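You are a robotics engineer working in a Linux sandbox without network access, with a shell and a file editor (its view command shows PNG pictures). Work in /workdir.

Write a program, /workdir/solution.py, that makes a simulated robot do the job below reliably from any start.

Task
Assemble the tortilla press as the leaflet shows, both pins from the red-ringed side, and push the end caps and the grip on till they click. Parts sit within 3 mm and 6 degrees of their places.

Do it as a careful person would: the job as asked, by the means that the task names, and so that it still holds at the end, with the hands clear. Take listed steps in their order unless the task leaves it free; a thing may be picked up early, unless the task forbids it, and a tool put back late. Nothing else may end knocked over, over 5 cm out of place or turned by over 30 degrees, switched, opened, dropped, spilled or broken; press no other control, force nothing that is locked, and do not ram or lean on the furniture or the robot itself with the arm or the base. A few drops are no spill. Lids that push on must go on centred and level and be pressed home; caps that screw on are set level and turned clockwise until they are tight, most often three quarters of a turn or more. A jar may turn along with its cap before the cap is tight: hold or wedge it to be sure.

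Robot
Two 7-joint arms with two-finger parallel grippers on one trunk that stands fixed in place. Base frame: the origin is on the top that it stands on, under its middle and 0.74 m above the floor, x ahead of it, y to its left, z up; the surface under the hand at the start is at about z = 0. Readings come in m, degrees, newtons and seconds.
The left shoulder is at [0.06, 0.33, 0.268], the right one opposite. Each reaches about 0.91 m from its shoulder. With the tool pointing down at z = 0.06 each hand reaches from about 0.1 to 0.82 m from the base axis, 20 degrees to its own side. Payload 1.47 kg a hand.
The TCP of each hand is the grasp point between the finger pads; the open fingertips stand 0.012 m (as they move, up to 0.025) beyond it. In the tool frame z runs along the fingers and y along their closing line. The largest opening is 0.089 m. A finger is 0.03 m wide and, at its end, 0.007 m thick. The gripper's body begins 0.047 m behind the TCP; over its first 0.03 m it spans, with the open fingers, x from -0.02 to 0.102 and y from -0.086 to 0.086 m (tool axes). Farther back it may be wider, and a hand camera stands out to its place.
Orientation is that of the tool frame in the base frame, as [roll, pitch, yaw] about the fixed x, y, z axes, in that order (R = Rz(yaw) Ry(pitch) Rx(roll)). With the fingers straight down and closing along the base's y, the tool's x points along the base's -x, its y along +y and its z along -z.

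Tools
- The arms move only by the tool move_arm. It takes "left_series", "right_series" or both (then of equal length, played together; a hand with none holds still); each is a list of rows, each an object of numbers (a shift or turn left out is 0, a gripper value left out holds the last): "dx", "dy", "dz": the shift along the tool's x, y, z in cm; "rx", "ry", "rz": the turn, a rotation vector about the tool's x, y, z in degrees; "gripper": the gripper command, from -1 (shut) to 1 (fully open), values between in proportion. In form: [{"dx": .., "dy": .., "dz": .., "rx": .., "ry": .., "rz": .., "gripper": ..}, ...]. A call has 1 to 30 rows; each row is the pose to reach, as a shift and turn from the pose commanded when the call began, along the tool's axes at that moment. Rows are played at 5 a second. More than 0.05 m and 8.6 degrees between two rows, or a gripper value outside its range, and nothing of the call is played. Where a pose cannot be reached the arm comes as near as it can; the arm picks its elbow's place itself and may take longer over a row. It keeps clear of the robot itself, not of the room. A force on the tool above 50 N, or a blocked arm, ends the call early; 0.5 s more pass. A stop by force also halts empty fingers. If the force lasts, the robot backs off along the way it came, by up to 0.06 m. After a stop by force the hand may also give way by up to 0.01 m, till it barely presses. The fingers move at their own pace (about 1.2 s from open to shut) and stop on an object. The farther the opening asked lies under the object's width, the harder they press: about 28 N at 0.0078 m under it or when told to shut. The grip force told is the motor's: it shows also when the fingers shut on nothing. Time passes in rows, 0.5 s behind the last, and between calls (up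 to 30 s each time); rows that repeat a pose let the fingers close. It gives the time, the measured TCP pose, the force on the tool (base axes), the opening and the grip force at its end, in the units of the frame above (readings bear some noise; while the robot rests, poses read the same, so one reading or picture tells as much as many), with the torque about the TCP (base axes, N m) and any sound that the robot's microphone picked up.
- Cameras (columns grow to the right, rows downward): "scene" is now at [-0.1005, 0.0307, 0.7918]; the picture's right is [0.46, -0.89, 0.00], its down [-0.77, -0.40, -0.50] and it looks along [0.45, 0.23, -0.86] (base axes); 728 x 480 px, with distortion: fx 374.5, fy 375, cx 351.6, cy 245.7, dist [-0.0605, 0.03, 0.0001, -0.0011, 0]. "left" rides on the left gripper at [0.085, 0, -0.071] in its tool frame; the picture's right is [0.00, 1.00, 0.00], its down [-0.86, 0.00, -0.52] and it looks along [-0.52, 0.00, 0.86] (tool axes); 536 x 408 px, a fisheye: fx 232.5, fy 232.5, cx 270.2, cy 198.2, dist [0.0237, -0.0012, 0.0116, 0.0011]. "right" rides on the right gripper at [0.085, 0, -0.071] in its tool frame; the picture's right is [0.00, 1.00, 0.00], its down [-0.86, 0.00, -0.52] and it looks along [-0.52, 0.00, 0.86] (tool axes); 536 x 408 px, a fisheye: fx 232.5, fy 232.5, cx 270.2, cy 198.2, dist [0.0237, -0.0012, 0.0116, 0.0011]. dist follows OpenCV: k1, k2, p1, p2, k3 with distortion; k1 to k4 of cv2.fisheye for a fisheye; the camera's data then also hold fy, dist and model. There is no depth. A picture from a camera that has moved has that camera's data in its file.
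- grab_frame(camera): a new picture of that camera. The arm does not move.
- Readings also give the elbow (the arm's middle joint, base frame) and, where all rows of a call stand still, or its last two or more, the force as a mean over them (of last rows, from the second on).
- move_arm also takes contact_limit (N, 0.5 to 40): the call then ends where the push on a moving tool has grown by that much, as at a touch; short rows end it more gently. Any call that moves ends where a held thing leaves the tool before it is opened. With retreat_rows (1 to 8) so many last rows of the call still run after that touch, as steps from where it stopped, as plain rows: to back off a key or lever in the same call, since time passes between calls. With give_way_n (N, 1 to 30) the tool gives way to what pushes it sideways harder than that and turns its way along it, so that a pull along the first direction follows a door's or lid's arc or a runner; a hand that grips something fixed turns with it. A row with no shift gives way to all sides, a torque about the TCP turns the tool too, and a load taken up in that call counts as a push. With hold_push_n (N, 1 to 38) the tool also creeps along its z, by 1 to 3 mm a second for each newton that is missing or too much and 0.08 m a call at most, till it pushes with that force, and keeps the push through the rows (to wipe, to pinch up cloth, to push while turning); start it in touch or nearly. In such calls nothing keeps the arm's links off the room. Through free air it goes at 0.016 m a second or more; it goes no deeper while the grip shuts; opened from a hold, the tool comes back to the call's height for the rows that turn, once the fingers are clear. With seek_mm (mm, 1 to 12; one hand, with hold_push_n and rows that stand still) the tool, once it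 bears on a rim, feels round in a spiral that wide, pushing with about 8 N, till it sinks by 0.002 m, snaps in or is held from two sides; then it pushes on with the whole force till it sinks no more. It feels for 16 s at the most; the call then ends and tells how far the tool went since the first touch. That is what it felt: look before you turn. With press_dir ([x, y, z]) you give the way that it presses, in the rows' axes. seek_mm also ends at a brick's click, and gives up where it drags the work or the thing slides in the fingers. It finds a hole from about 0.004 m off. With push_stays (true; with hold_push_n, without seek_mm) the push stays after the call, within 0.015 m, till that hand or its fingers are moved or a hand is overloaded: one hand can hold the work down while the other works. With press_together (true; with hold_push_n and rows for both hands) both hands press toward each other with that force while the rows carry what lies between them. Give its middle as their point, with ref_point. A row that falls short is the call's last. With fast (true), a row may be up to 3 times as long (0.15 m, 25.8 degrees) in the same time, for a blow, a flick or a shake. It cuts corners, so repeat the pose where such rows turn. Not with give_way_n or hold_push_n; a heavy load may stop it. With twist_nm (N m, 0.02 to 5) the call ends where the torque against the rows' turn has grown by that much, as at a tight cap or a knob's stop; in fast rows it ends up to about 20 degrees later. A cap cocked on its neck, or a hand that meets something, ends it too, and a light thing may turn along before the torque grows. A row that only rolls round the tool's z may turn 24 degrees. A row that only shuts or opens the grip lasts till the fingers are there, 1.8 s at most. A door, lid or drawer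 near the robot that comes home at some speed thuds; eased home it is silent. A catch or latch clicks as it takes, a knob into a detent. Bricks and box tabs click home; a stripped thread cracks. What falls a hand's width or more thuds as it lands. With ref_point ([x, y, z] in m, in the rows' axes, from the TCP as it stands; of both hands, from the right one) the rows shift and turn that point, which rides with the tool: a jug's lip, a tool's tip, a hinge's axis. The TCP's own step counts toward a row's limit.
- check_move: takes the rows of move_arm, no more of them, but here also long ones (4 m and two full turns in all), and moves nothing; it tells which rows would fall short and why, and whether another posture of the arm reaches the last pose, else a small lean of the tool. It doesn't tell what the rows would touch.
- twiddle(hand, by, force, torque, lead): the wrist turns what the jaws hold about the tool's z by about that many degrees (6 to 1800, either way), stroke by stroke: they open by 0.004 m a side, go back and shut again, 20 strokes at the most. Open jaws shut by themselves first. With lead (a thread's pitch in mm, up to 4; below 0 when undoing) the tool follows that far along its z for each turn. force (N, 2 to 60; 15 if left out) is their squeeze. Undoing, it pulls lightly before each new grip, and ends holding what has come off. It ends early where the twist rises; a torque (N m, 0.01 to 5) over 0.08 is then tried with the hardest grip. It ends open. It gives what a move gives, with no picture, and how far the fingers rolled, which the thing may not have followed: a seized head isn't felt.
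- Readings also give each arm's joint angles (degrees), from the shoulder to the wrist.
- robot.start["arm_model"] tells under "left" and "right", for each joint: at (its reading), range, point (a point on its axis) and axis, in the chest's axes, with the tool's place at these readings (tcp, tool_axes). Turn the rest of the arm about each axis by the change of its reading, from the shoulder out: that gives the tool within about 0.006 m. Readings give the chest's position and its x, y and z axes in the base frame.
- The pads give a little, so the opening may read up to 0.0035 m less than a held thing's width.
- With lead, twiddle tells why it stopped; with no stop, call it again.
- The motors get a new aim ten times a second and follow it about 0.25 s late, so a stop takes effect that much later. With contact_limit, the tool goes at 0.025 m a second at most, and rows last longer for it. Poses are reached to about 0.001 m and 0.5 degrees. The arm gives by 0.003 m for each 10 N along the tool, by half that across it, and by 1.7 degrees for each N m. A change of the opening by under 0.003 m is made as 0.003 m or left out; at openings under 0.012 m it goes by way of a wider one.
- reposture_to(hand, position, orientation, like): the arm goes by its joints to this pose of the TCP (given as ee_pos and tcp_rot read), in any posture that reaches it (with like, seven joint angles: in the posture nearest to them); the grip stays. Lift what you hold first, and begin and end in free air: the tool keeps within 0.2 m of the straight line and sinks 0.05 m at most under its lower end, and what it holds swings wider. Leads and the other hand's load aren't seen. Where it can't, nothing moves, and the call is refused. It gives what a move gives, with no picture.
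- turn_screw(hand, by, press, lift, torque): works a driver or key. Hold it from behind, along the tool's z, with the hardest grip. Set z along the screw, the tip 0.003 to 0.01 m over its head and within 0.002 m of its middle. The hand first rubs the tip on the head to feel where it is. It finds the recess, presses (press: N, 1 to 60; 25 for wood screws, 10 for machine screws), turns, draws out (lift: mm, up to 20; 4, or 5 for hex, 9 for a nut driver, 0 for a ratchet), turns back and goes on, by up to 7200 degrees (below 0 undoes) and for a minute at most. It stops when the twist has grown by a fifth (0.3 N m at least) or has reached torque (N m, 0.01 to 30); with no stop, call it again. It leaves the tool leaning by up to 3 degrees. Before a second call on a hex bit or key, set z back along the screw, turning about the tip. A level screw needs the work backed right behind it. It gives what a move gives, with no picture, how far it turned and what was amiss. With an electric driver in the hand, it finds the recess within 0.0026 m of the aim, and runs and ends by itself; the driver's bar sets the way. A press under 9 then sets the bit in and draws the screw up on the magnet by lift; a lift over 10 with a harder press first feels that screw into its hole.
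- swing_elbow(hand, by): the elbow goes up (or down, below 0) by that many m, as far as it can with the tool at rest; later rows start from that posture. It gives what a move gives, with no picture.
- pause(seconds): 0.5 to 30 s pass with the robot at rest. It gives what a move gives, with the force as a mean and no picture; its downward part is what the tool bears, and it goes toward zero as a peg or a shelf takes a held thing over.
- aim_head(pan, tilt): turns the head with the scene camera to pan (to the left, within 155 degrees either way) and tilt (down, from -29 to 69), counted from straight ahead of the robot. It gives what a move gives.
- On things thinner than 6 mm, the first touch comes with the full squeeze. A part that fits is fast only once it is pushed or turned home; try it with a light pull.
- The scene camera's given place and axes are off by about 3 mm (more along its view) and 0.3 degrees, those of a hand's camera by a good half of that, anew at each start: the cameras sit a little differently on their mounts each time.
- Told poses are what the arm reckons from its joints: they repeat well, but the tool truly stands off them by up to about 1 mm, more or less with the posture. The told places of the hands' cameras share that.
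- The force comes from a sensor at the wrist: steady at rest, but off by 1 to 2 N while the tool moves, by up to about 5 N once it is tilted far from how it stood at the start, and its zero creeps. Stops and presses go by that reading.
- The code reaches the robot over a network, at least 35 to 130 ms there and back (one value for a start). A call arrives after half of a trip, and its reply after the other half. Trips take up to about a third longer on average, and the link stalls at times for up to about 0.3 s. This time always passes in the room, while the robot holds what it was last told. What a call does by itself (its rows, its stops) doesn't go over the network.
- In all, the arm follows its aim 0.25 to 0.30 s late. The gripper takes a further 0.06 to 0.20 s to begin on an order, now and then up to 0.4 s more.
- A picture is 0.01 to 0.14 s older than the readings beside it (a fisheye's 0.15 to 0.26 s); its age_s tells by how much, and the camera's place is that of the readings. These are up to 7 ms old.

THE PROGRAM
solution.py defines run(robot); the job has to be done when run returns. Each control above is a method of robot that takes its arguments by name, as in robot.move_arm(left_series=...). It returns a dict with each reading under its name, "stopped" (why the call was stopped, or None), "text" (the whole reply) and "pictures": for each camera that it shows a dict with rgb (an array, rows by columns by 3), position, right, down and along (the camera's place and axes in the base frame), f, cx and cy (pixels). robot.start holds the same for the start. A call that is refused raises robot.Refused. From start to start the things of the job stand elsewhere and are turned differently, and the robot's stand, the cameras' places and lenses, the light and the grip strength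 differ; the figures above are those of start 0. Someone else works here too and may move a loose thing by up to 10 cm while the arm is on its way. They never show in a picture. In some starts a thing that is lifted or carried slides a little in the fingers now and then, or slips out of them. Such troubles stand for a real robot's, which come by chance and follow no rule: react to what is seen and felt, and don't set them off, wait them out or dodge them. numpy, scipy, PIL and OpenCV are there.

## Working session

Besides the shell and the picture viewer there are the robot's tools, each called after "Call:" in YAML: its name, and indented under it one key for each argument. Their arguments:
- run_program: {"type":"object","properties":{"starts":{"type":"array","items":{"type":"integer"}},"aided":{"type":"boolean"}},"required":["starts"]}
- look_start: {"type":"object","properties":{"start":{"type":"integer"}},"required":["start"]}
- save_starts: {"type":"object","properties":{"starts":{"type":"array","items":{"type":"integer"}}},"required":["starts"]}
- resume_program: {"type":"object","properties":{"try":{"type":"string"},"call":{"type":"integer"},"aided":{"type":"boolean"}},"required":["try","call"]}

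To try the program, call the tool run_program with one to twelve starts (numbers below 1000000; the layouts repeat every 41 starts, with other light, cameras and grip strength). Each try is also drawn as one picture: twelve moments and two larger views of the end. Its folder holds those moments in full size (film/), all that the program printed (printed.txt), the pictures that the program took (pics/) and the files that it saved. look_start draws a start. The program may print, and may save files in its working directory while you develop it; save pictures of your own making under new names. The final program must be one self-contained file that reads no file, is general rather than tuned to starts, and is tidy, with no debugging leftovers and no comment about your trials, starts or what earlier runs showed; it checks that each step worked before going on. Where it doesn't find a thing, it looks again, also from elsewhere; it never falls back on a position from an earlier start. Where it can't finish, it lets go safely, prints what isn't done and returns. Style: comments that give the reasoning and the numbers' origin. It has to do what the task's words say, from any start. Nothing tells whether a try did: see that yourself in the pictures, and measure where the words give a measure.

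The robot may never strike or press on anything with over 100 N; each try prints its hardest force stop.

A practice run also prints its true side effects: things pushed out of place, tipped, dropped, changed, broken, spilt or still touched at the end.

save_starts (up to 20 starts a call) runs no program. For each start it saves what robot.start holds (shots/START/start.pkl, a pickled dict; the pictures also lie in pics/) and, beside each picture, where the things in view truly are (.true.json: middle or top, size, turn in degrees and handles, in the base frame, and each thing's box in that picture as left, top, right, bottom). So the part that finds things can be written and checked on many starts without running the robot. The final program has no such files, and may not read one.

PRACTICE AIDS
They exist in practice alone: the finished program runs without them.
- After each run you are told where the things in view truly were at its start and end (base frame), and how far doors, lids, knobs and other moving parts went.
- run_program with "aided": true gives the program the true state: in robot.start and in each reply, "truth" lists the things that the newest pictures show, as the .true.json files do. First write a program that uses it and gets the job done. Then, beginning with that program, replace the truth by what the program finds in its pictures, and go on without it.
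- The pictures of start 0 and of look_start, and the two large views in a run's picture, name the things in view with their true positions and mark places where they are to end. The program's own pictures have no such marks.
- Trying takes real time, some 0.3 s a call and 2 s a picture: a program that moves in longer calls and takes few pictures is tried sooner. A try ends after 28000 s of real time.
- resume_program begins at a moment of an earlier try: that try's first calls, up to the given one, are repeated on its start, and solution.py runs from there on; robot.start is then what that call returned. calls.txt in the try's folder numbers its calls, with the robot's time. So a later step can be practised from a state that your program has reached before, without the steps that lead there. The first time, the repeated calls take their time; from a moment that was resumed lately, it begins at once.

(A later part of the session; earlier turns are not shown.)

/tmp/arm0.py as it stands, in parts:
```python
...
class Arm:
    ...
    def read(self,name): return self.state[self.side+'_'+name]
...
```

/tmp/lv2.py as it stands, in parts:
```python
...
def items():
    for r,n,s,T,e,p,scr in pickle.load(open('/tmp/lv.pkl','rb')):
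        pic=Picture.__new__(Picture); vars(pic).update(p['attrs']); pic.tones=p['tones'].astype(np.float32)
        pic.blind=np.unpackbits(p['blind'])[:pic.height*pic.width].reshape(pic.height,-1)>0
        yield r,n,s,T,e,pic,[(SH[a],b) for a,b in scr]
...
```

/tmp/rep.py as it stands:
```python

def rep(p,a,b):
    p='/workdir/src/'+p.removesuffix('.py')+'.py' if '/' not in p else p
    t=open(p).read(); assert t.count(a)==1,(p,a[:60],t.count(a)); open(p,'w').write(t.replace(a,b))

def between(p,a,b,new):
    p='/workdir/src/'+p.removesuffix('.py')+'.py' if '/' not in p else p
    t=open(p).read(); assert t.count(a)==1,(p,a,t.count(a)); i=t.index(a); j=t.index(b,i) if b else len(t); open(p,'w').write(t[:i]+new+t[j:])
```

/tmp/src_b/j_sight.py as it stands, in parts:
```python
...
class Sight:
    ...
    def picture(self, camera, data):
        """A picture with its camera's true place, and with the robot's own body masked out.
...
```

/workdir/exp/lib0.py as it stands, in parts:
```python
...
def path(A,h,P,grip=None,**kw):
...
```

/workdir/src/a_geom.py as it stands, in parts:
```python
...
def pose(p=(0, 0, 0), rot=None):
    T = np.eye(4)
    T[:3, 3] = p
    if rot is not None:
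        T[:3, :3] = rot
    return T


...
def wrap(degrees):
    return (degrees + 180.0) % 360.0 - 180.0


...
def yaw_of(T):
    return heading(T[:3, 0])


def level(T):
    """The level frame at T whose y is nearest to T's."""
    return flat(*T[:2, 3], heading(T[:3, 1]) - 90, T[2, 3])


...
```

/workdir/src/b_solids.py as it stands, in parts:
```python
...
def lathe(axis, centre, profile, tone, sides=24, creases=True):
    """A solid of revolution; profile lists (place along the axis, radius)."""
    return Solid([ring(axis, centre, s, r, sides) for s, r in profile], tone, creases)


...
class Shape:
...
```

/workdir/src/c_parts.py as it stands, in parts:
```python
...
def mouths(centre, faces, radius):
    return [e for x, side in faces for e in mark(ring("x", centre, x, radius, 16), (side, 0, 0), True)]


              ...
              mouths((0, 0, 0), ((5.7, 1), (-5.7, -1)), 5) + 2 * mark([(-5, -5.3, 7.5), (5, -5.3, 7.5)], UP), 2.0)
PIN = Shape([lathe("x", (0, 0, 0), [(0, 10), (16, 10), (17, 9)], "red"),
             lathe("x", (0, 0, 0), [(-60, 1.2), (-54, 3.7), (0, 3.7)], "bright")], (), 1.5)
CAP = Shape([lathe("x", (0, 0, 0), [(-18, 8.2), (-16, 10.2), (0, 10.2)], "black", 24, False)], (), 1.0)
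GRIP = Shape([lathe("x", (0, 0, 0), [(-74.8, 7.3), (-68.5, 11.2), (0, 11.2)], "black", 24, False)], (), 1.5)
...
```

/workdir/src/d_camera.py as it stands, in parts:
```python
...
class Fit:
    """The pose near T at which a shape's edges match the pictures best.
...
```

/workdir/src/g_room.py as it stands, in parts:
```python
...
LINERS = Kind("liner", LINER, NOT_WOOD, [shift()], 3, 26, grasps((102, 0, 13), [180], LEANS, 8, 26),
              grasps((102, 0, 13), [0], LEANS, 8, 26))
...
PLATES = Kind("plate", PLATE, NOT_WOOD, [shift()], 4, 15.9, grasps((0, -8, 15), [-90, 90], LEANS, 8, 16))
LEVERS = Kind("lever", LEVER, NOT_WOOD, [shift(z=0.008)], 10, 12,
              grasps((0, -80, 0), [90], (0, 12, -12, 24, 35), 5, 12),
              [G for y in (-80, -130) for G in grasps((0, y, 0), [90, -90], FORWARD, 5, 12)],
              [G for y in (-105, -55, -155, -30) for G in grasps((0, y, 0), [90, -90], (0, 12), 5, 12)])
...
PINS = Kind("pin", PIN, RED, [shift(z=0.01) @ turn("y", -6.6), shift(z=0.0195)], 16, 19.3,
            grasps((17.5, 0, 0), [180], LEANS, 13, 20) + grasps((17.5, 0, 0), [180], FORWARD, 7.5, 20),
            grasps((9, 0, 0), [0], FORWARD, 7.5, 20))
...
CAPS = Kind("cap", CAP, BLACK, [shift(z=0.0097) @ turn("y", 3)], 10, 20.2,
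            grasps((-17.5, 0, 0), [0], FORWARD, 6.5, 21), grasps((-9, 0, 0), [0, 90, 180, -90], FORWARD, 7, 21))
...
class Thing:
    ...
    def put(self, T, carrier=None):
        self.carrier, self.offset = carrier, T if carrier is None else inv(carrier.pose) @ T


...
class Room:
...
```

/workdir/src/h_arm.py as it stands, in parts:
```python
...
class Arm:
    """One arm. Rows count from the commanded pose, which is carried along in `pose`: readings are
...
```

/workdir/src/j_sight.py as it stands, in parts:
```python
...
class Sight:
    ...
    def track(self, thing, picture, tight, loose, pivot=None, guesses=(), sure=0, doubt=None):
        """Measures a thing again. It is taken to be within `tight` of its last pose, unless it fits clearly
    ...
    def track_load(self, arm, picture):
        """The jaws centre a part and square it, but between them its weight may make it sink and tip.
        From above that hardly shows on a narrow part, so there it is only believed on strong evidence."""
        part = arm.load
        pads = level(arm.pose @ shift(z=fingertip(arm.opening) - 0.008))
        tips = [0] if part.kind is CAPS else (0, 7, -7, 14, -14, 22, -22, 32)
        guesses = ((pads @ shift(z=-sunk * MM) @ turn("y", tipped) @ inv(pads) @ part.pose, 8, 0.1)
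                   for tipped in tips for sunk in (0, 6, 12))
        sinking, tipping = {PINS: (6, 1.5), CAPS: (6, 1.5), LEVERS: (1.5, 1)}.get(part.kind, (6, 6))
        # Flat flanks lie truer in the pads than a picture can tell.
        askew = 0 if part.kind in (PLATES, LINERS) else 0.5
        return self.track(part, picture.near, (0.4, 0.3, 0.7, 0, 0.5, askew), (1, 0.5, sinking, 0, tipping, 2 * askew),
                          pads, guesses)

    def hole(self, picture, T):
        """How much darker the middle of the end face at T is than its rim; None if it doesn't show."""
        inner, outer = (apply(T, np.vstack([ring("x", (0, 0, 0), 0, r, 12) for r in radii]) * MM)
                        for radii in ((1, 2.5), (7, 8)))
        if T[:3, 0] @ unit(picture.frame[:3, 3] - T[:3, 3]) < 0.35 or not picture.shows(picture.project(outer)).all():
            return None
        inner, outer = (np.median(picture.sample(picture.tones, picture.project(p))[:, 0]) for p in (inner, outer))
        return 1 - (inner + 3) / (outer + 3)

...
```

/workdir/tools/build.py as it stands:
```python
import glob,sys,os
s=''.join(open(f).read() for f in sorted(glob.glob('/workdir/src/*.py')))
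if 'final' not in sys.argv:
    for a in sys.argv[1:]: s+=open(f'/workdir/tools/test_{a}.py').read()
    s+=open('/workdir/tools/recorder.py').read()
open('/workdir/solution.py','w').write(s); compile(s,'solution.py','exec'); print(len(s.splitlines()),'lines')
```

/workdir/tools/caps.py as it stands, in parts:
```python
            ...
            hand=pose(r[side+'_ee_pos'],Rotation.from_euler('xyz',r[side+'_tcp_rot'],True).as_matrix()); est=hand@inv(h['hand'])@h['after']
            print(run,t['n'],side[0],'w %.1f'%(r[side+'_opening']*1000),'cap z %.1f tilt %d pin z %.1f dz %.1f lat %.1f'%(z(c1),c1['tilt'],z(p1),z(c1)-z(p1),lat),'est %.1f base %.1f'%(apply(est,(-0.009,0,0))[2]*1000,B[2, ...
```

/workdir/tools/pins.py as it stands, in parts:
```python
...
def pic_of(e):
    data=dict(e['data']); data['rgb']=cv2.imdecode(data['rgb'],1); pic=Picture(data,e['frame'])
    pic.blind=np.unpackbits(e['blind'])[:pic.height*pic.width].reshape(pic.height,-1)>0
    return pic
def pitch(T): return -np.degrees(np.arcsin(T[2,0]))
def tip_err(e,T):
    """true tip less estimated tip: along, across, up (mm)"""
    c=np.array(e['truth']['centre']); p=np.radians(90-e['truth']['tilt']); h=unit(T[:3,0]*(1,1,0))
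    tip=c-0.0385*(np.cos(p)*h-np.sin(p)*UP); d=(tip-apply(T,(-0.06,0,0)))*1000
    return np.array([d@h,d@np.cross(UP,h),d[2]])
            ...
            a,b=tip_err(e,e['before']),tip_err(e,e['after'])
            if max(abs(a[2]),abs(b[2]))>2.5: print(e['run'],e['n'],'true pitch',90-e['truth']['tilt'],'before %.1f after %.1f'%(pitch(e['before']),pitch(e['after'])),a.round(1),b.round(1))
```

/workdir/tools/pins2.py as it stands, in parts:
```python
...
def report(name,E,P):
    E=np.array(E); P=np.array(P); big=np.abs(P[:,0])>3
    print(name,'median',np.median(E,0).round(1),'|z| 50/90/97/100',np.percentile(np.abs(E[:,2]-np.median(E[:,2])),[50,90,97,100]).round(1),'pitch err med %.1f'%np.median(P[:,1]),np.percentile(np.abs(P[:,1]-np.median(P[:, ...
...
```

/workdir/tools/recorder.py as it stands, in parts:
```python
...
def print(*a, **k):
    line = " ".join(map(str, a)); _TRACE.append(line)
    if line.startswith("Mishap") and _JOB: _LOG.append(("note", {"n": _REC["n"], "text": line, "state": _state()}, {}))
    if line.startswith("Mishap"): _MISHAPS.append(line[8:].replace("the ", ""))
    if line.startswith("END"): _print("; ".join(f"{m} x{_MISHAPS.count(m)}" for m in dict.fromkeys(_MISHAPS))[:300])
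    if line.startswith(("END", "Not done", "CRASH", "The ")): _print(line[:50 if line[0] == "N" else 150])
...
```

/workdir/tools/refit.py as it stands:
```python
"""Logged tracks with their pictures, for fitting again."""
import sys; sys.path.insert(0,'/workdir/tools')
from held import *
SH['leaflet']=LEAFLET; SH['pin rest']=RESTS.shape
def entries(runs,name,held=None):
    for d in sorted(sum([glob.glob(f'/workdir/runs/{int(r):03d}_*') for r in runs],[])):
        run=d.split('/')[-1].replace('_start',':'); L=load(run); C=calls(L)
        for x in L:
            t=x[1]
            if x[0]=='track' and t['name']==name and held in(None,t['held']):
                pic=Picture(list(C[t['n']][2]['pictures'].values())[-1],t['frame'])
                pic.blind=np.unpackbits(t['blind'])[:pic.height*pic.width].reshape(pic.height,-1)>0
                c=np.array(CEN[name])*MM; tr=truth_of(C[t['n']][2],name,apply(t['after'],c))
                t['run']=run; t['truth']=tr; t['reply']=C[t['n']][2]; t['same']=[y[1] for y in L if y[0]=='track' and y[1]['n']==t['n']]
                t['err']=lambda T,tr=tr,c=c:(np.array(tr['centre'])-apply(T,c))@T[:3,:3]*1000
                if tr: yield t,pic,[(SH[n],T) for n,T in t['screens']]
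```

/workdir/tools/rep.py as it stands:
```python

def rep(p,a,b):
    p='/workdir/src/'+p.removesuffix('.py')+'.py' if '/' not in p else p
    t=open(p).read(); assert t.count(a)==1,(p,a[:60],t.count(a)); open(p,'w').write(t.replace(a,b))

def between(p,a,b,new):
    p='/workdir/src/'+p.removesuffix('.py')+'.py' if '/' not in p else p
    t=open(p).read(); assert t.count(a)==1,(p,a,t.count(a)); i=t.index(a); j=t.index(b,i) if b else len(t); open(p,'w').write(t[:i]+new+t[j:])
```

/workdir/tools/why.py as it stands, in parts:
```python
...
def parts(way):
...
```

```bash
cd /workdir && export OMP_NUM_THREADS=1 OPENBLAS_NUM_THREADS=1 && cat > /tmp/e.py <<'EOF'
exec(open('/workdir/tools/rep.py').read())
rep('c_parts','''PIN = Shape([lathe("x", (0, 0, 0), [(0, 10), (16, 10), (17, 9)], "red"),
             lathe("x", (0, 0, 0), [(-60, 1.2), (-54, 3.7), (0, 3.7)], "bright")], (), 1.5)
''','''# Seen from above, only the place of the shaft's foot on the head tells a pin's slope, so it too counts three times.
PIN = Shape([lathe("x", (0, 0, 0), [(0, 10), (15.5, 10), (17, 8.5)], "red"),
             lathe("x", (0, 0, 0), [(-60, 1.2), (-54, 4), (0, 4)], "bright")],
            3 * mouths((0, 0, 0), ((0, -1),), 3.8), 1.5)
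''')
between('j_sight','''        sinking, tipping = {PINS''','''    def hole(self''','''        # Flat flanks lie truer in the pads than a picture can tell.
        askew = 0 if part.kind in (PLATES, LINERS) else 0.5
        sinking, tipping = {CAPS: (6, 1.5), LEVERS: (1.5, 1)}.get(part.kind, (6, 6))
        tight, loose = (0.4, 0.3, 0.7, 0, 0.5, askew), (1, 0.5, sinking, 0, tipping, 2 * askew)
        if part.kind is PINS:
            # Its tip sinks by 1.3 mm a degree, and a good fit, which scores over 0.85, tells its slope to a degree.
            return self.track(part, picture.near, (1, 0.5, 3, 0, 4, 1), loose, pads, guesses, sure=0.85)
        return self.track(part, picture.near, tight, loose, pads, guesses)

''')
EOF
python3 /tmp/e.py; cat > tools/pins4.py <<'EOF'
from pins2 import *
import types
for start in ('first','before'):
    E=[];P=[]
    for e in D:
        pic=pic_of(e); pic.near=pic
        room=Room(); s=Sight(None,room,{}); s.screens=lambda but:[]
        arm=Arm.__new__(Arm); arm.pose=e['tool']; arm.side='x'; arm.link=types.SimpleNamespace(readings={'x_opening':e['opening']})
        part=room.parts[4]; part.put(e[start],arm); part.inspected=True; arm.load=part
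        ok=s.track_load(arm,pic); tp=90-e['truth']['tilt']; err=tip_err(e,part.pose)
        E.append(err); P.append((tp,pitch(part.pose)-tp,0))
        if not ok or abs(err[2])>2.2: print(e['run'],e['n'],ok,'true pitch',tp,'est %.1f'%pitch(part.pose),err.round(1))
    report(start,E,P); print(np.percentile(np.abs(E),[50,90,97,100],axis=0).T.round(1).tolist())
EOF
python3 tools/pins4.py
```

```text
024:27 153 True true pitch -6 est -3.8 [ 1.6  0.4 -2.2]
025:56 129 True true pitch 0 est 1.3 [ 0.4 -0.2 -2.2]
031:92 203 True true pitch -11 est -7.9 [ 0.1  1.  -3. ]
031:92 207 True true pitch -11 est -7.3 [ 0.9  1.3 -3.7]
031:92 209 True true pitch -9 est -4.7 [ 0.8  1.  -4.5]
031:92 213 True true pitch -9 est -4.2 [ 0.8  1.  -5. ]
031:92 215 True true pitch -14 est -10.0 [ 0.8  0.8 -3.6]
031:92 219 True true pitch -14 est -9.5 [ 1.2  0.8 -4.4]
031:92 221 True true pitch -6 est -1.5 [ 0.5  1.3 -5. ]
031:92 225 True true pitch -6 est -1.6 [ 0.2  1.  -4.2]
031:92 234 True true pitch -10 est -6.8 [ 0.   1.3 -2.9]
031:92 236 True true pitch -10 est -6.8 [ 0.5  1.  -3.5]
031:92 240 True true pitch -10 est -6.4 [ 0.5  1.6 -4. ]
031:92 242 True true pitch -8 est -4.1 [ 0.9  1.  -4. ]
031:92 246 True true pitch -8 est -4.4 [ 0.4  0.9 -3.4]
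031:92 248 True true pitch -12 est -8.9 [ 0.9  0.5 -3.3]
031:92 252 True true pitch -12 est -9.2 [ 0.4  1.  -2.7]
first median [0.2 0.1 0.1] |z| 50/90/97/100 [0.5 1.5 3.6 5.1] pitch err med 0.4 [0.3 1.  2.9 4.4] score 0.00
[[0.4, 1.0, 1.5, 2.0], [0.4, 1.0, 1.3, 1.8], [0.5, 1.4, 3.4, 5.0]]
024:27 153 True true pitch -6 est -3.8 [ 1.6  0.4 -2.2]
025:56 129 True true pitch 0 est 1.3 [ 0.4 -0.2 -2.2]
028:77 105 True true pitch 0 est -0.7 [0.5 0.4 2.3]
029:64 143 True true pitch 27 est 26.6 [-0.4  0.5  2.8]
031:92 203 True true pitch -11 est -7.7 [-0.2  1.  -2.8]
031:92 207 True true pitch -11 est -7.1 [ 0.5  1.3 -3.4]
031:92 209 True true pitch -9 est -4.4 [-0.2  1.  -3.5]
031:92 213 True true pitch -9 est -3.9 [-0.4  1.  -4. ]
031:92 215 True true pitch -14 est -9.1 [-0.5  0.8 -3.1]
031:92 219 True true pitch -14 est -8.8 [-0.1  0.8 -3.8]
031:92 221 True true pitch -6 est -1.4 [-0.6  1.3 -3.6]
031:92 225 True true pitch -6 est -1.1 [-0.9  1.1 -3.4]
031:92 240 True true pitch -10 est -6.0 [-0.8  1.6 -2.9]
031:92 242 True true pitch -8 est -3.6 [-0.5  1.  -2.9]
031:92 246 True true pitch -8 est -3.8 [-0.9  0.9 -2.4]
before median [0.1 0.1 0.2] |z| 50/90/97/100 [0.5 1.5 2.6 4.2] pitch err med 0.4 [0.3 1.  3.3 4.9] score 0.00
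[[0.4, 1.0, 1.4, 2.0], [0.4, 1.0, 1.4, 1.9], [0.5, 1.5, 2.8, 4.0]]
```

```bash
cd /workdir && export OMP_NUM_THREADS=1 OPENBLAS_NUM_THREADS=1 && cat > /tmp/p5.py <<'EOF'
import sys; sys.path.insert(0,'/workdir/tools')
from refit import *
OLD=Shape([lathe("x", (0, 0, 0), [(0, 10), (16, 10), (17, 9)], "red"),lathe("x", (0, 0, 0), [(-60, 1.2), (-54, 3.7), (0, 3.7)], "bright")], (), 1.5)
R={}
for t,pic,scr in entries((29,31),'pin',False):
    T=t['after']; where='seat' if T[2,3]>0.03 else 'rest'
    sp=(3,3,0,0,0,4) if where=='rest' else (2,.5,.3,0,0,.5)
    for nm,S in (('old',OLD),('new',PIN)):
        f=Fit(S,T,[pic],sp,6,scr,level(T@pose(PINS.middle))); R.setdefault((where,nm),[]).append([*t['err'](f.pose),f.score,wrap(2*(yaw_of(f.pose)-t['truth']['yaw']))/2])
for k,v in sorted(R.items()):
    v=np.array(v); print(k,len(v),'med',np.median(v,0).round(2),'sd',v.std(0).round(2),'min score',np.sort(v[:,3])[:4].round(2))
EOF
python3 /tmp/p5.py
```

```text
('rest', 'new') 48 med [ 4.000e-01 -7.000e-02  5.000e-01  9.700e-01  8.898e+01] sd [8.400e-01 7.100e-01 0.000e+00 1.000e-02 8.963e+01] min score [0.91 0.93 0.95 0.95]
('rest', 'old') 48 med [ 0.76 -0.12  0.5   0.96 89.06] sd [8.700e-01 7.000e-01 0.000e+00 2.000e-02 8.962e+01] min score [0.9  0.93 0.93 0.93]
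('seat', 'new') 164 med [ 0.16 -0.07  0.19  0.92 -0.35] sd [8.900e-01 7.300e-01 4.900e-01 5.000e-02 8.884e+01] min score [0.82 0.84 0.84 0.84]
('seat', 'old') 164 med [ 0.35 -0.09  0.19  0.97 -0.38] sd [9.900e-01 7.300e-01 5.100e-01 5.000e-02 8.885e+01] min score [0.84 0.84 0.84 0.84]
```

```bash
cd /workdir && awk 'length>120{print FILENAME": "FNR": "length}' src/*.py; python3 tools/build.py
```

```text
2351 lines
```

Call:
run_program:
  starts: [102,103,104,105,106,107,108,109,110,111,112,113]
  aided: true

```text
start 102: the program ran to its end; ended at 533 s after 306 calls; force stops 0; side effects: none; picture: runs/032_start102/film.png
truly, at the start (base frame, m): tortilla press base middle [0.252, -0.21, 0.036], turned -95.0 degrees; press liner middle [0.255, -0.415, 0.011], turned 176.0 degrees; pressing plate middle [0.218, 0.011, 0.013], turned -2.0 degrees; press lever middle [0.253, 0.154, 0.008], turned -96.0 degrees; press pin middle [0.378, -0.571, 0.02], turned 6.0 degrees; press pin middle [0.436, -0.564, 0.02], turned -173.0 degrees; lever grip middle [0.306, 0.213, 0.011], turned -91.0 degrees; end cap middle [0.228, -0.566, 0.01], turned -55.0 degrees; end cap middle [0.288, -0.595, 0.01], turned -122.0 degrees; leaflet middle [0.496, -0.116, 0.133], turned -90.0 degrees; stove front left knob middle [0.036, -0.935, 0.117], turned to 180.0 degrees (shut 180.0, open 0.0)
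truly, at the end (base frame, m): tortilla press base middle [0.255, -0.176, 0.036], turned -122.0 degrees; press liner middle [0.245, -0.19, 0.035], turned -122.0 degrees; pressing plate middle [0.238, -0.164, 0.041], turned -122.0 degrees; press lever middle [0.257, -0.176, 0.062], turned -123.0 degrees; press pin middle [0.352, -0.238, 0.062], turned -33.0 degrees; press pin middle [0.157, -0.115, 0.038], turned 148.0 degrees; lever grip middle [0.174, -0.122, 0.062], turned -123.0 degrees; end cap middle [0.37, -0.21, 0.062], turned 165.0 degrees; end cap middle [0.175, -0.086, 0.038], turned 148.0 degrees; leaflet middle [0.496, -0.116, 0.133], turned -90.0 degrees; pin rest middle [0.406, -0.561, 0.011], turned -83.0 degrees
truly, parts that move: stove front left knob turns from 180 (shut) to 0 (open) degrees: 180 at the start, 180 to 180 on the way, 180 at the end

END calls=306 t=533.2 cpu=59

start 103: the program ran to its end; ended at 595 s after 345 calls; force stops 1, the hardest at 50 N; side effects: pressed on window with the arm or base; picture: runs/032_start103/film.png
truly, at the start (base frame, m): tortilla press base middle [0.373, -0.151, 0.036], turned -43.0 degrees; press liner middle [0.529, -0.263, 0.011], turned -135.0 degrees; pressing plate middle [0.249, 0.041, 0.013], turned 47.0 degrees; press lever middle [0.169, 0.19, 0.008], turned -50.0 degrees; press pin middle [0.682, -0.343, 0.02], turned 42.0 degrees; press pin middle [0.725, -0.303, 0.02], turned -137.0 degrees; lever grip middle [0.032, 0.156, 0.011], turned -15.0 degrees; end cap middle [0.384, -0.387, 0.01], turned -76.0 degrees; end cap middle [0.528, -0.485, 0.01], turned -32.0 degrees; leaflet middle [0.64, -0.007, 0.133], turned -49.0 degrees; pin rest middle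 [0.699, -0.318, 0.011], turned -47.0 degrees
truly, at the end (base frame, m): tortilla press base middle [0.424, -0.143, 0.036], turned -50.0 degrees; press liner middle [0.435, -0.155, 0.035], turned -50.0 degrees; pressing plate middle [0.408, -0.156, 0.041], turned -50.0 degrees; press lever middle [0.425, -0.142, 0.062], turned -50.0 degrees; press pin middle [0.337, -0.219, 0.038], turned 40.0 degrees; press pin middle [0.513, -0.07, 0.062], turned -138.0 degrees; lever grip middle [0.35, -0.206, 0.062], turned -50.0 degrees; end cap middle [0.315, -0.193, 0.038], turned -140.0 degrees; end cap middle [0.491, -0.044, 0.062], turned -134.0 degrees; leaflet middle [0.64, -0.007, 0.133], turned -49.0 degrees; pin rest middle [0.699, -0.318, 0.011], turned -47.0 degrees
truly, parts that move: stove front left knob turns from 180 (shut) to 0 (open) degrees: 180 at the start, 180 to 180 on the way, 180 at the end
base wasn't where it had been x1
END calls=345 t=594.8 cpu=77

start 104: the program ran to its end; ended at 405 s after 249 calls; force stops 0; side effects: none; picture: runs/032_start104/film.png
truly, at the start (base frame, m): tortilla press base middle [0.44, -0.161, 0.036], turned -90.0 degrees; press liner middle [0.426, -0.364, 0.011], turned -177.0 degrees; pressing plate middle [0.431, 0.05, 0.013], turned -99.0 degrees; press lever middle [0.317, 0.195, 0.008], turned -90.0 degrees; press pin middle [0.408, -0.541, 0.02], turned 22.0 degrees; press pin middle [0.463, -0.519, 0.02], turned -158.0 degrees; lever grip middle [0.318, 0.274, 0.011], turned -77.0 degrees; end cap middle [0.295, -0.383, 0.01], turned -113.0 degrees; end cap middle [0.278, -0.453, 0.01], turned -114.0 degrees; pin rest middle [0.433, -0.524, 0.011], turned -68.0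 degrees; leaflet middle [0.684, -0.15, 0.133], turned -90.0 degrees
truly, at the end (base frame, m): tortilla press base middle [0.445, -0.161, 0.036], turned -89.0 degrees; press liner middle [0.445, -0.177, 0.035], turned -89.0 degrees; pressing plate middle [0.424, -0.161, 0.041], turned -89.0 degrees; press lever middle [0.446, -0.161, 0.062], turned -89.0 degrees; press pin middle [0.56, -0.161, 0.061], turned 1.0 degrees; press pin middle [0.33, -0.164, 0.038], turned -179.0 degrees; lever grip middle [0.347, -0.162, 0.062], turned -89.0 degrees; end cap middle [0.559, -0.127, 0.061], turned -179.0 degrees; end cap middle [0.329, -0.13, 0.038], turned -179.0 degrees; leaflet middle [0.684, -0.15, 0.133], turned -90.0 degrees; pin rest middle [0.432, -0.524, 0.011], turned -68.0 degrees
truly, parts that move: stove front left knob turns from 180 (shut) to 0 (open) degrees: 180 at the start, 180 to 180 on the way, 180 at the end

END calls=249 t=405.3 cpu=40

start 105: the program ran to its end; ended at 445 s after 256 calls; force stops 0; side effects: none; picture: runs/032_start105/film.png
truly, at the start (base frame, m): tortilla press base middle [0.262, 0.253, 0.036], turned -94.0 degrees; press liner middle [0.276, 0.053, 0.011], turned -174.0 degrees; pressing plate middle [0.204, 0.479, 0.013], turned -90.0 degrees; press lever middle [0.198, 0.597, 0.008], turned -90.0 degrees; press pin middle [0.439, -0.069, 0.02], turned 18.0 degrees; press pin middle [0.495, -0.051, 0.02], turned -162.0 degrees; lever grip middle [0.398, 0.671, 0.011], turned -86.0 degrees; end cap middle [0.128, -0.029, 0.01], turned -68.0 degrees; end cap middle [0.238, -0.152, 0.01], turned -90.0 degrees; pin rest middle [0.465, -0.054, 0.011], turned -72.0 degrees; leaflet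 middle [0.552, 0.364, 0.133], turned -86.0 degrees
truly, at the end (base frame, m): tortilla press base middle [0.306, 0.136, 0.036], turned -81.0 degrees; press liner middle [0.308, 0.12, 0.035], turned -80.0 degrees; pressing plate middle [0.285, 0.132, 0.041], turned -81.0 degrees; press lever middle [0.306, 0.135, 0.062], turned -80.0 degrees; press pin middle [0.192, 0.115, 0.039], turned 9.0 degrees; press pin middle [0.419, 0.153, 0.062], turned -169.0 degrees; lever grip middle [0.209, 0.118, 0.062], turned -80.0 degrees; end cap middle [0.413, 0.186, 0.062], turned -150.0 degrees; end cap middle [0.187, 0.149, 0.039], turned 9.0 degrees; leaflet middle [0.552, 0.364, 0.133], turned -86.0 degrees; pin rest middle [0.465, -0.054, 0.011], turned -72.0 degrees
truly, parts that move: stove front left knob turns from 180 (shut) to 0 (open) degrees: 180 at the start, 180 to 180 on the way, 180 at the end

END calls=256 t=444.6 cpu=55

start 106: the program ran to its end; ended at 458 s after 277 calls; force stops 0; side effects: none; picture: runs/032_start106/film.png
truly, at the start (base frame, m): tortilla press base middle [0.301, 0.246, 0.036], turned -90.0 degrees; press liner middle [0.267, 0.037, 0.011], turned 176.0 degrees; pressing plate middle [0.358, 0.46, 0.013], turned -85.0 degrees; press lever middle [0.345, 0.62, 0.008], turned -90.0 degrees; press pin middle [0.346, -0.157, 0.02], turned 35.0 degrees; press pin middle [0.395, -0.123, 0.02], turned -145.0 degrees; lever grip middle [0.287, 0.672, 0.011], turned -114.0 degrees; end cap middle [0.25, -0.088, 0.01], turned -106.0 degrees; end cap middle [0.212, -0.174, 0.01], turned -89.0 degrees; leaflet middle [0.584, 0.25, 0.133], turned -90.0 degrees; pin rest middle [0.367, -0.134, 0.011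], turned -55.0 degrees
truly, at the end (base frame, m): tortilla press base middle [0.342, 0.089, 0.036], turned -92.0 degrees; press liner middle [0.341, 0.074, 0.035], turned -92.0 degrees; pressing plate middle [0.322, 0.09, 0.041], turned -93.0 degrees; press lever middle [0.344, 0.09, 0.062], turned -93.0 degrees; press pin middle [0.227, 0.093, 0.038], turned -3.0 degrees; press pin middle [0.457, 0.083, 0.062], turned 178.0 degrees; lever grip middle [0.245, 0.094, 0.062], turned -93.0 degrees; end cap middle [0.459, 0.117, 0.062], turned 180.0 degrees; end cap middle [0.228, 0.127, 0.038], turned 177.0 degrees; pin rest middle [0.365, -0.135, 0.011], turned -55.0 degrees; leaflet middle [0.584, 0.25, 0.133], turned -90.0 degrees

END calls=277 t=458.1 cpu=54

start 107: the program ran to its end; ended at 473 s after 299 calls; force stops 0; side effects: none; picture: runs/032_start107/film.png
truly, at the start (base frame, m): tortilla press base middle [0.389, -0.116, 0.036], turned -43.0 degrees; press liner middle [0.488, -0.306, 0.011], turned -132.0 degrees; pressing plate middle [0.212, 0.037, 0.013], turned -47.0 degrees; press lever middle [0.178, 0.186, 0.008], turned -46.0 degrees; press pin middle [0.692, -0.332, 0.02], turned 69.0 degrees; press pin middle [0.713, -0.277, 0.02], turned -111.0 degrees; lever grip middle [0.077, 0.162, 0.011], turned -47.0 degrees; end cap middle [0.529, -0.464, 0.01], turned -9.0 degrees; end cap middle [0.592, -0.435, 0.01], turned -61.0 degrees; leaflet middle [0.613, 0.058, 0.133], turned -46.0 degrees; pin rest middle [0.697, -0.302, 0.011], turned -21.0 degrees
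truly, at the end (base frame, m): tortilla press base middle [0.391, -0.113, 0.036], turned -43.0 degrees; press liner middle [0.403, -0.124, 0.035], turned -44.0 degrees; pressing plate middle [0.377, -0.128, 0.041], turned -44.0 degrees; press lever middle [0.392, -0.112, 0.062], turned -43.0 degrees; press pin middle [0.313, -0.197, 0.039], turned 47.0 degrees; press pin middle [0.471, -0.03, 0.062], turned -133.0 degrees; lever grip middle [0.324, -0.184, 0.062], turned -43.0 degrees; end cap middle [0.447, -0.007, 0.062], turned -133.0 degrees; end cap middle [0.288, -0.174, 0.039], turned -134.0 degrees; leaflet middle [0.613, 0.058, 0.133], turned -46.0 degrees; pin rest middle [0.696, -0.302, 0.011], turned -21.0 degrees
truly, parts that move: stove front left knob turns from 180 (shut) to 0 (open) degrees: 180 at the start, 180 to 180 on the way, 180 at the end
lever slipped out of fingers x1
END calls=299 t=473.3 cpu=49

start 108: the program ran to its end; ended at 501 s after 302 calls; force stops 0; side effects: none; picture: runs/032_start108/film.png
truly, at the start (base frame, m): tortilla press base middle [0.276, 0.236, 0.036], turned -88.0 degrees; press liner middle [0.296, 0.042, 0.011], turned 177.0 degrees; pressing plate middle [0.25, 0.473, 0.013], turned 0.0 degrees; press lever middle [0.259, 0.616, 0.008], turned -87.0 degrees; press pin middle [0.299, -0.108, 0.02], turned -31.0 degrees; press pin middle [0.35, -0.139, 0.02], turned 149.0 degrees; lever grip middle [0.225, 0.703, 0.011], turned -103.0 degrees; end cap middle [0.163, 0.03, 0.01], turned -97.0 degrees; end cap middle [0.188, -0.14, 0.01], turned -102.0 degrees; pin rest middle [0.328, -0.118, 0.011], turned -121.0 degrees; leaflet middle [0.573, 0.317, 0.133], turned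 -88.0 degrees
truly, at the end (base frame, m): tortilla press base middle [0.323, 0.157, 0.036], turned -74.0 degrees; press liner middle [0.326, 0.142, 0.035], turned -75.0 degrees; pressing plate middle [0.303, 0.152, 0.041], turned -75.0 degrees; press lever middle [0.323, 0.158, 0.062], turned -75.0 degrees; press pin middle [0.212, 0.125, 0.039], turned 16.0 degrees; press pin middle [0.434, 0.187, 0.062], turned -164.0 degrees; lever grip middle [0.228, 0.131, 0.062], turned -75.0 degrees; end cap middle [0.425, 0.219, 0.062], turned -163.0 degrees; end cap middle [0.203, 0.157, 0.039], turned -165.0 degrees; pin rest middle [0.327, -0.117, 0.011], turned -121.0 degrees; leaflet middle [0.573, 0.317, 0.133], turned -88.0 degrees
truly, parts that move: stove front left knob turns from 180 (shut) to 0 (open) degrees: 180 at the start, 180 to 180 on the way, 180 at the end

END calls=302 t=501.3 cpu=54

start 109: the program ran to its end; ended at 417 s after 259 calls; force stops 0; side effects: none; picture: runs/032_start109/film.png
truly, at the start (base frame, m): tortilla press base middle [0.368, 0.123, 0.036], turned -133.0 degrees; press liner middle [0.236, -0.027, 0.011], turned 132.0 degrees; pressing plate middle [0.503, 0.293, 0.013], turned -134.0 degrees; press lever middle [0.554, 0.459, 0.008], turned -137.0 degrees; press pin middle [0.101, -0.163, 0.02], turned -45.0 degrees; press pin middle [0.143, -0.204, 0.02], turned 136.0 degrees; lever grip middle [0.696, 0.447, 0.011], turned -165.0 degrees; end cap middle [0.166, -0.123, 0.01], turned -138.0 degrees; end cap middle [0.123, -0.085, 0.01], turned -112.0 degrees; leaflet middle [0.581, -0.034, 0.133], turned -131.0 degrees; pin rest middle [0.127, -0.179, 0.011], turned -134.0 degrees
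truly, at the end (base frame, m): tortilla press base middle [0.37, 0.12, 0.036], turned -133.0 degrees; press liner middle [0.36, 0.109, 0.035], turned -133.0 degrees; pressing plate middle [0.356, 0.134, 0.041], turned -133.0 degrees; press lever middle [0.372, 0.12, 0.062], turned -133.0 degrees; press pin middle [0.453, 0.041, 0.061], turned -43.0 degrees; press pin middle [0.285, 0.198, 0.038], turned 137.0 degrees; lever grip middle [0.299, 0.187, 0.062], turned -133.0 degrees; end cap middle [0.309, 0.223, 0.038], turned -43.0 degrees; end cap middle [0.477, 0.065, 0.061], turned 137.0 degrees; leaflet middle [0.581, -0.034, 0.133], turned -131.0 degrees; pin rest middle [0.127, -0.179, 0.011], turned -134.0 degrees

END calls=259 t=416.5 cpu=44

start 110: the program ran to its end; ended at 466 s after 281 calls; force stops 0; side effects: none; picture: runs/032_start110/film.png
truly, at the start (base frame, m): tortilla press base middle [0.358, -0.15, 0.036], turned -39.0 degrees; press liner middle [0.521, -0.275, 0.011], turned -136.0 degrees; pressing plate middle [0.211, -0.002, 0.013], turned -45.0 degrees; press lever middle [0.147, 0.167, 0.008], turned -50.0 degrees; press pin middle [0.64, -0.355, 0.02], turned 14.0 degrees; press pin middle [0.697, -0.341, 0.02], turned -166.0 degrees; lever grip middle [0.04, 0.187, 0.011], turned -79.0 degrees; end cap middle [0.464, -0.44, 0.01], turned -16.0 degrees; end cap middle [0.535, -0.49, 0.01], turned -36.0 degrees; leaflet middle [0.585, 0.044, 0.133], turned -43.0 degrees; pin rest middle [0.667, -0.342, 0.011], turned -76.0 degrees
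truly, at the end (base frame, m): tortilla press base middle [0.359, -0.146, 0.036], turned -40.0 degrees; press liner middle [0.371, -0.156, 0.035], turned -40.0 degrees; pressing plate middle [0.346, -0.162, 0.041], turned -40.0 degrees; press lever middle [0.36, -0.145, 0.062], turned -40.0 degrees; press pin middle [0.434, -0.059, 0.062], turned 50.0 degrees; press pin middle [0.286, -0.235, 0.038], turned -130.0 degrees; lever grip middle [0.297, -0.221, 0.062], turned -40.0 degrees; end cap middle [0.261, -0.214, 0.038], turned -130.0 degrees; end cap middle [0.408, -0.037, 0.062], turned -130.0 degrees; leaflet middle [0.585, 0.044, 0.133], turned -43.0 degrees; pin rest middle [0.666, -0.342, 0.011], turned -76.0 degrees
truly, parts that move: stove front left knob turns from 180 (shut) to 0 (open) degrees: 180 at the start, 180 to 180 on the way, 180 at the end

END calls=281 t=466.0 cpu=48

start 111: the program ran to its end; ended at 409 s after 249 calls; force stops 0; side effects: none; picture: runs/032_start111/film.png
truly, at the start (base frame, m): tortilla press base middle [0.392, -0.156, 0.036], turned -92.0 degrees; press liner middle [0.328, -0.353, 0.011], turned -176.0 degrees; pressing plate middle [0.434, 0.059, 0.013], turned -80.0 degrees; press lever middle [0.435, 0.196, 0.008], turned -83.0 degrees; press pin middle [0.529, -0.523, 0.02], turned 13.0 degrees; press pin middle [0.587, -0.51, 0.02], turned -167.0 degrees; lever grip middle [0.289, 0.265, 0.011], turned -99.0 degrees; end cap middle [0.267, -0.491, 0.01], turned -64.0 degrees; end cap middle [0.319, -0.528, 0.01], turned -72.0 degrees; leaflet middle [0.671, -0.223, 0.133], turned -89.0 degrees; pin rest middle [0.556, -0.51, 0.011], turned -77.0 degrees
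truly, at the end (base frame, m): tortilla press base middle [0.397, -0.156, 0.036], turned -92.0 degrees; press liner middle [0.396, -0.171, 0.035], turned -92.0 degrees; pressing plate middle [0.376, -0.155, 0.041], turned -92.0 degrees; press lever middle [0.398, -0.156, 0.062], turned -92.0 degrees; press pin middle [0.282, -0.153, 0.038], turned -2.0 degrees; press pin middle [0.512, -0.162, 0.061], turned 178.0 degrees; lever grip middle [0.299, -0.152, 0.062], turned -92.0 degrees; end cap middle [0.513, -0.128, 0.061], turned -2.0 degrees; end cap middle [0.283, -0.119, 0.038], turned -2.0 degrees; leaflet middle [0.671, -0.223, 0.133], turned -89.0 degrees; pin rest middle [0.557, -0.509, 0.011], turned -77.0 degrees
truly, parts that move: stove front left knob turns from 180 (shut) to 0 (open) degrees: 180 at the start, 180 to 180 on the way, 180 at the end
plate slipped out of fingers x1
END calls=249 t=409.3 cpu=41

start 112: the program ran to its end; ended at 469 s after 285 calls; force stops 0; side effects: none; picture: runs/032_start112/film.png
truly, at the start (base frame, m): tortilla press base middle [0.372, -0.207, 0.036], turned -44.0 degrees; press liner middle [0.508, -0.353, 0.011], turned -129.0 degrees; pressing plate middle [0.201, -0.076, 0.013], turned -47.0 degrees; press lever middle [0.123, 0.023, 0.008], turned -43.0 degrees; press pin middle [0.744, -0.375, 0.02], turned 81.0 degrees; press pin middle [0.753, -0.317, 0.02], turned -99.0 degrees; lever grip middle [0.109, 0.176, 0.011], turned -46.0 degrees; end cap middle [0.46, -0.534, 0.01], turned -50.0 degrees; end cap middle [0.503, -0.586, 0.01], turned -14.0 degrees; leaflet middle [0.491, 0.05, 0.133], turned -51.0 degrees
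truly, at the end (base frame, m): tortilla press base middle [0.373, -0.204, 0.036], turned -44.0 degrees; press liner middle [0.385, -0.215, 0.035], turned -44.0 degrees; pressing plate middle [0.359, -0.219, 0.041], turned -44.0 degrees; press lever middle [0.375, -0.204, 0.062], turned -44.0 degrees; press pin middle [0.294, -0.288, 0.038], turned 46.0 degrees; press pin middle [0.454, -0.123, 0.061], turned -134.0 degrees; lever grip middle [0.306, -0.275, 0.062], turned -44.0 degrees; end cap middle [0.27, -0.264, 0.038], turned -134.0 degrees; end cap middle [0.43, -0.1, 0.061], turned 48.0 degrees; leaflet middle [0.491, 0.05, 0.133], turned -51.0 degrees
truly, parts that move: stove front left knob turns from 180 (shut) to 0 (open) degrees: 180 at the start, 180 to 180 on the way, 180 at the end

END calls=285 t=468.6 cpu=44

start 113: the program ran to its end; ended at 413 s after 249 calls; force stops 0; side effects: none; picture: runs/032_start113/film.png
truly, at the start (base frame, m): tortilla press base middle [0.341, -0.26, 0.036], turned -90.0 degrees; press liner middle [0.361, -0.453, 0.011], turned -180.0 degrees; pressing plate middle [0.423, -0.062, 0.013], turned -88.0 degrees; press lever middle [0.358, 0.114, 0.008], turned -93.0 degrees; press pin middle [0.455, -0.641, 0.02], turned 38.0 degrees; press pin middle [0.501, -0.605, 0.02], turned -142.0 degrees; lever grip middle [0.403, 0.165, 0.011], turned -106.0 degrees; end cap middle [0.354, -0.584, 0.01], turned -58.0 degrees; end cap middle [0.228, -0.554, 0.01], turned -91.0 degrees; stove front left knob middle [0.186, -0.985, 0.117], turned to 180.0 degrees (shut 180.0, open 0.0); leaflet middle [0.657, -0.248, 0.133], turned -91.0 degrees; pin rest middle [0.474, -0.618, 0.011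], turned -52.0 degrees
truly, at the end (base frame, m): tortilla press base middle [0.343, -0.109, 0.036], turned -85.0 degrees; press liner middle [0.344, -0.127, 0.035], turned -85.0 degrees; pressing plate middle [0.323, -0.112, 0.041], turned -86.0 degrees; press lever middle [0.345, -0.109, 0.062], turned -85.0 degrees; press pin middle [0.229, -0.12, 0.039], turned 5.0 degrees; press pin middle [0.458, -0.102, 0.062], turned -175.0 degrees; lever grip middle [0.247, -0.118, 0.062], turned -85.0 degrees; end cap middle [0.456, -0.068, 0.062], turned -169.0 degrees; end cap middle [0.226, -0.087, 0.039], turned -176.0 degrees; leaflet middle [0.657, -0.248, 0.133], turned -91.0 degrees
truly, parts that move: stove front left knob turns from 180 (shut) to 0 (open) degrees: 180 at the start, 180 to 180 on the way, 180 at the end

END calls=249 t=413.0 cpu=51
```

```bash
cd /workdir; export OMP_NUM_THREADS=1 OPENBLAS_NUM_THREADS=1; python3 tools/score.py 32; grep -n -i "stopped\|force" runs/032_start103/trace.txt | head -20; ls runs/032_start103; cat runs/032_start103/printed.txt | head -40
```

```text
032_102 liner(0.7 -1.1 0|0) plate(-1.2 -0.8 0|0) lever(-1.1 -0.3 0|-1) grip(-2.9 -0.3 0|-1) pin 0 pin -1 cap 0 cap -1 
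032_103 liner(-0.2 0.7 0|0) plate(-0.3 -0.6 0|0) lever(-0.1 -0.6 0|0) grip(0.7 -0.2 0|0) pin 1 pin 0 cap 1 cap -0 
032_104 liner(-0.5 -0.3 0|0) plate(-0.4 -1.0 0|0) lever(0.0 -1.0 0|0) grip(-0.7 -1.0 0|0) pin 1 pin -0 cap 0 cap -1 
032_105 liner(-0.4 -0.5 0|1) plate(0.7 -1.4 0|0) lever(1.0 -2.2 0|1) grip(2.6 -1.6 0|1) pin 2 pin -0 cap -0 cap 1   <<<
032_106 liner(-1.5 -0.5 0|0) plate(-0.3 -0.0 0|-1) lever(-1.1 -0.0 0|-1) grip(-1.6 -0.1 0|-1) pin -1 pin 1 cap 0 cap -1 
032_107 liner(-0.2 0.1 0|-1) plate(-0.0 -0.5 0|-1) lever(0.0 -0.6 0|0) grip(-0.6 -0.6 0|0) pin -1 pin 1 cap 1 cap -1 
032_108 liner(-1.3 -1.3 0|-1) plate(-0.7 -0.6 0|-1) lever(-1.0 -1.7 0|-1) grip(-1.2 -1.5 0|-1) pin -1 pin 1 cap 1 cap -1 
032_109 liner(-1.6 0.2 0|0) plate(-0.7 0.2 0|0) lever(-1.4 -0.5 0|0) grip(-0.6 -0.6 0|0) pin 0 pin -0 cap -1 cap -0 
032_110 liner(-0.9 0.1 0|0) plate(0.3 -0.6 0|0) lever(0.1 -0.6 0|0) grip(0.7 -0.3 0|0) pin 1 pin 0 cap 1 cap -0 
032_111 liner(-1.5 -0.5 0|0) plate(-0.3 -1.0 0|0) lever(-0.0 -1.0 0|0) grip(-0.6 -1.1 0|0) pin 0 pin 1 cap 0 cap -0 
032_112 liner(-0.2 0.4 0|0) plate(0.3 -0.5 0|0) lever(1.4 -0.6 0|0) grip(1.1 -0.6 0|0) pin 1 pin 1 cap 0 cap 1 
032_113 liner(1.5 -0.6 0|0) plate(1.2 -0.2 0|-1) lever(0.2 -0.0 0|0) grip(0.6 0.6 0|0) pin 0 pin 2 cap 2 cap 0 
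15:   #43 t=82.5 l lim=None F=[-0.2, -0.6, 0.4] w=0.0888 stopped=stopped in row 7 (left hand): the force on the tool passed its limit at 50 N (the readings are from after the stop); the commanded pose is now the mea
18:   #62 t=113.3 l lim=None F=[-0.4, -0.2, 0.6] w=0.0888 stopped=stopped in row 7 (left hand): the arm was blocked (forearm on something outside); the commanded pose is now the measured one
calls.txt
film
film.png
log.pkl
pics
printed.txt
solution.py
trace.txt
base wasn't where it had been x1
END calls=345 t=594.8 cpu=77
```

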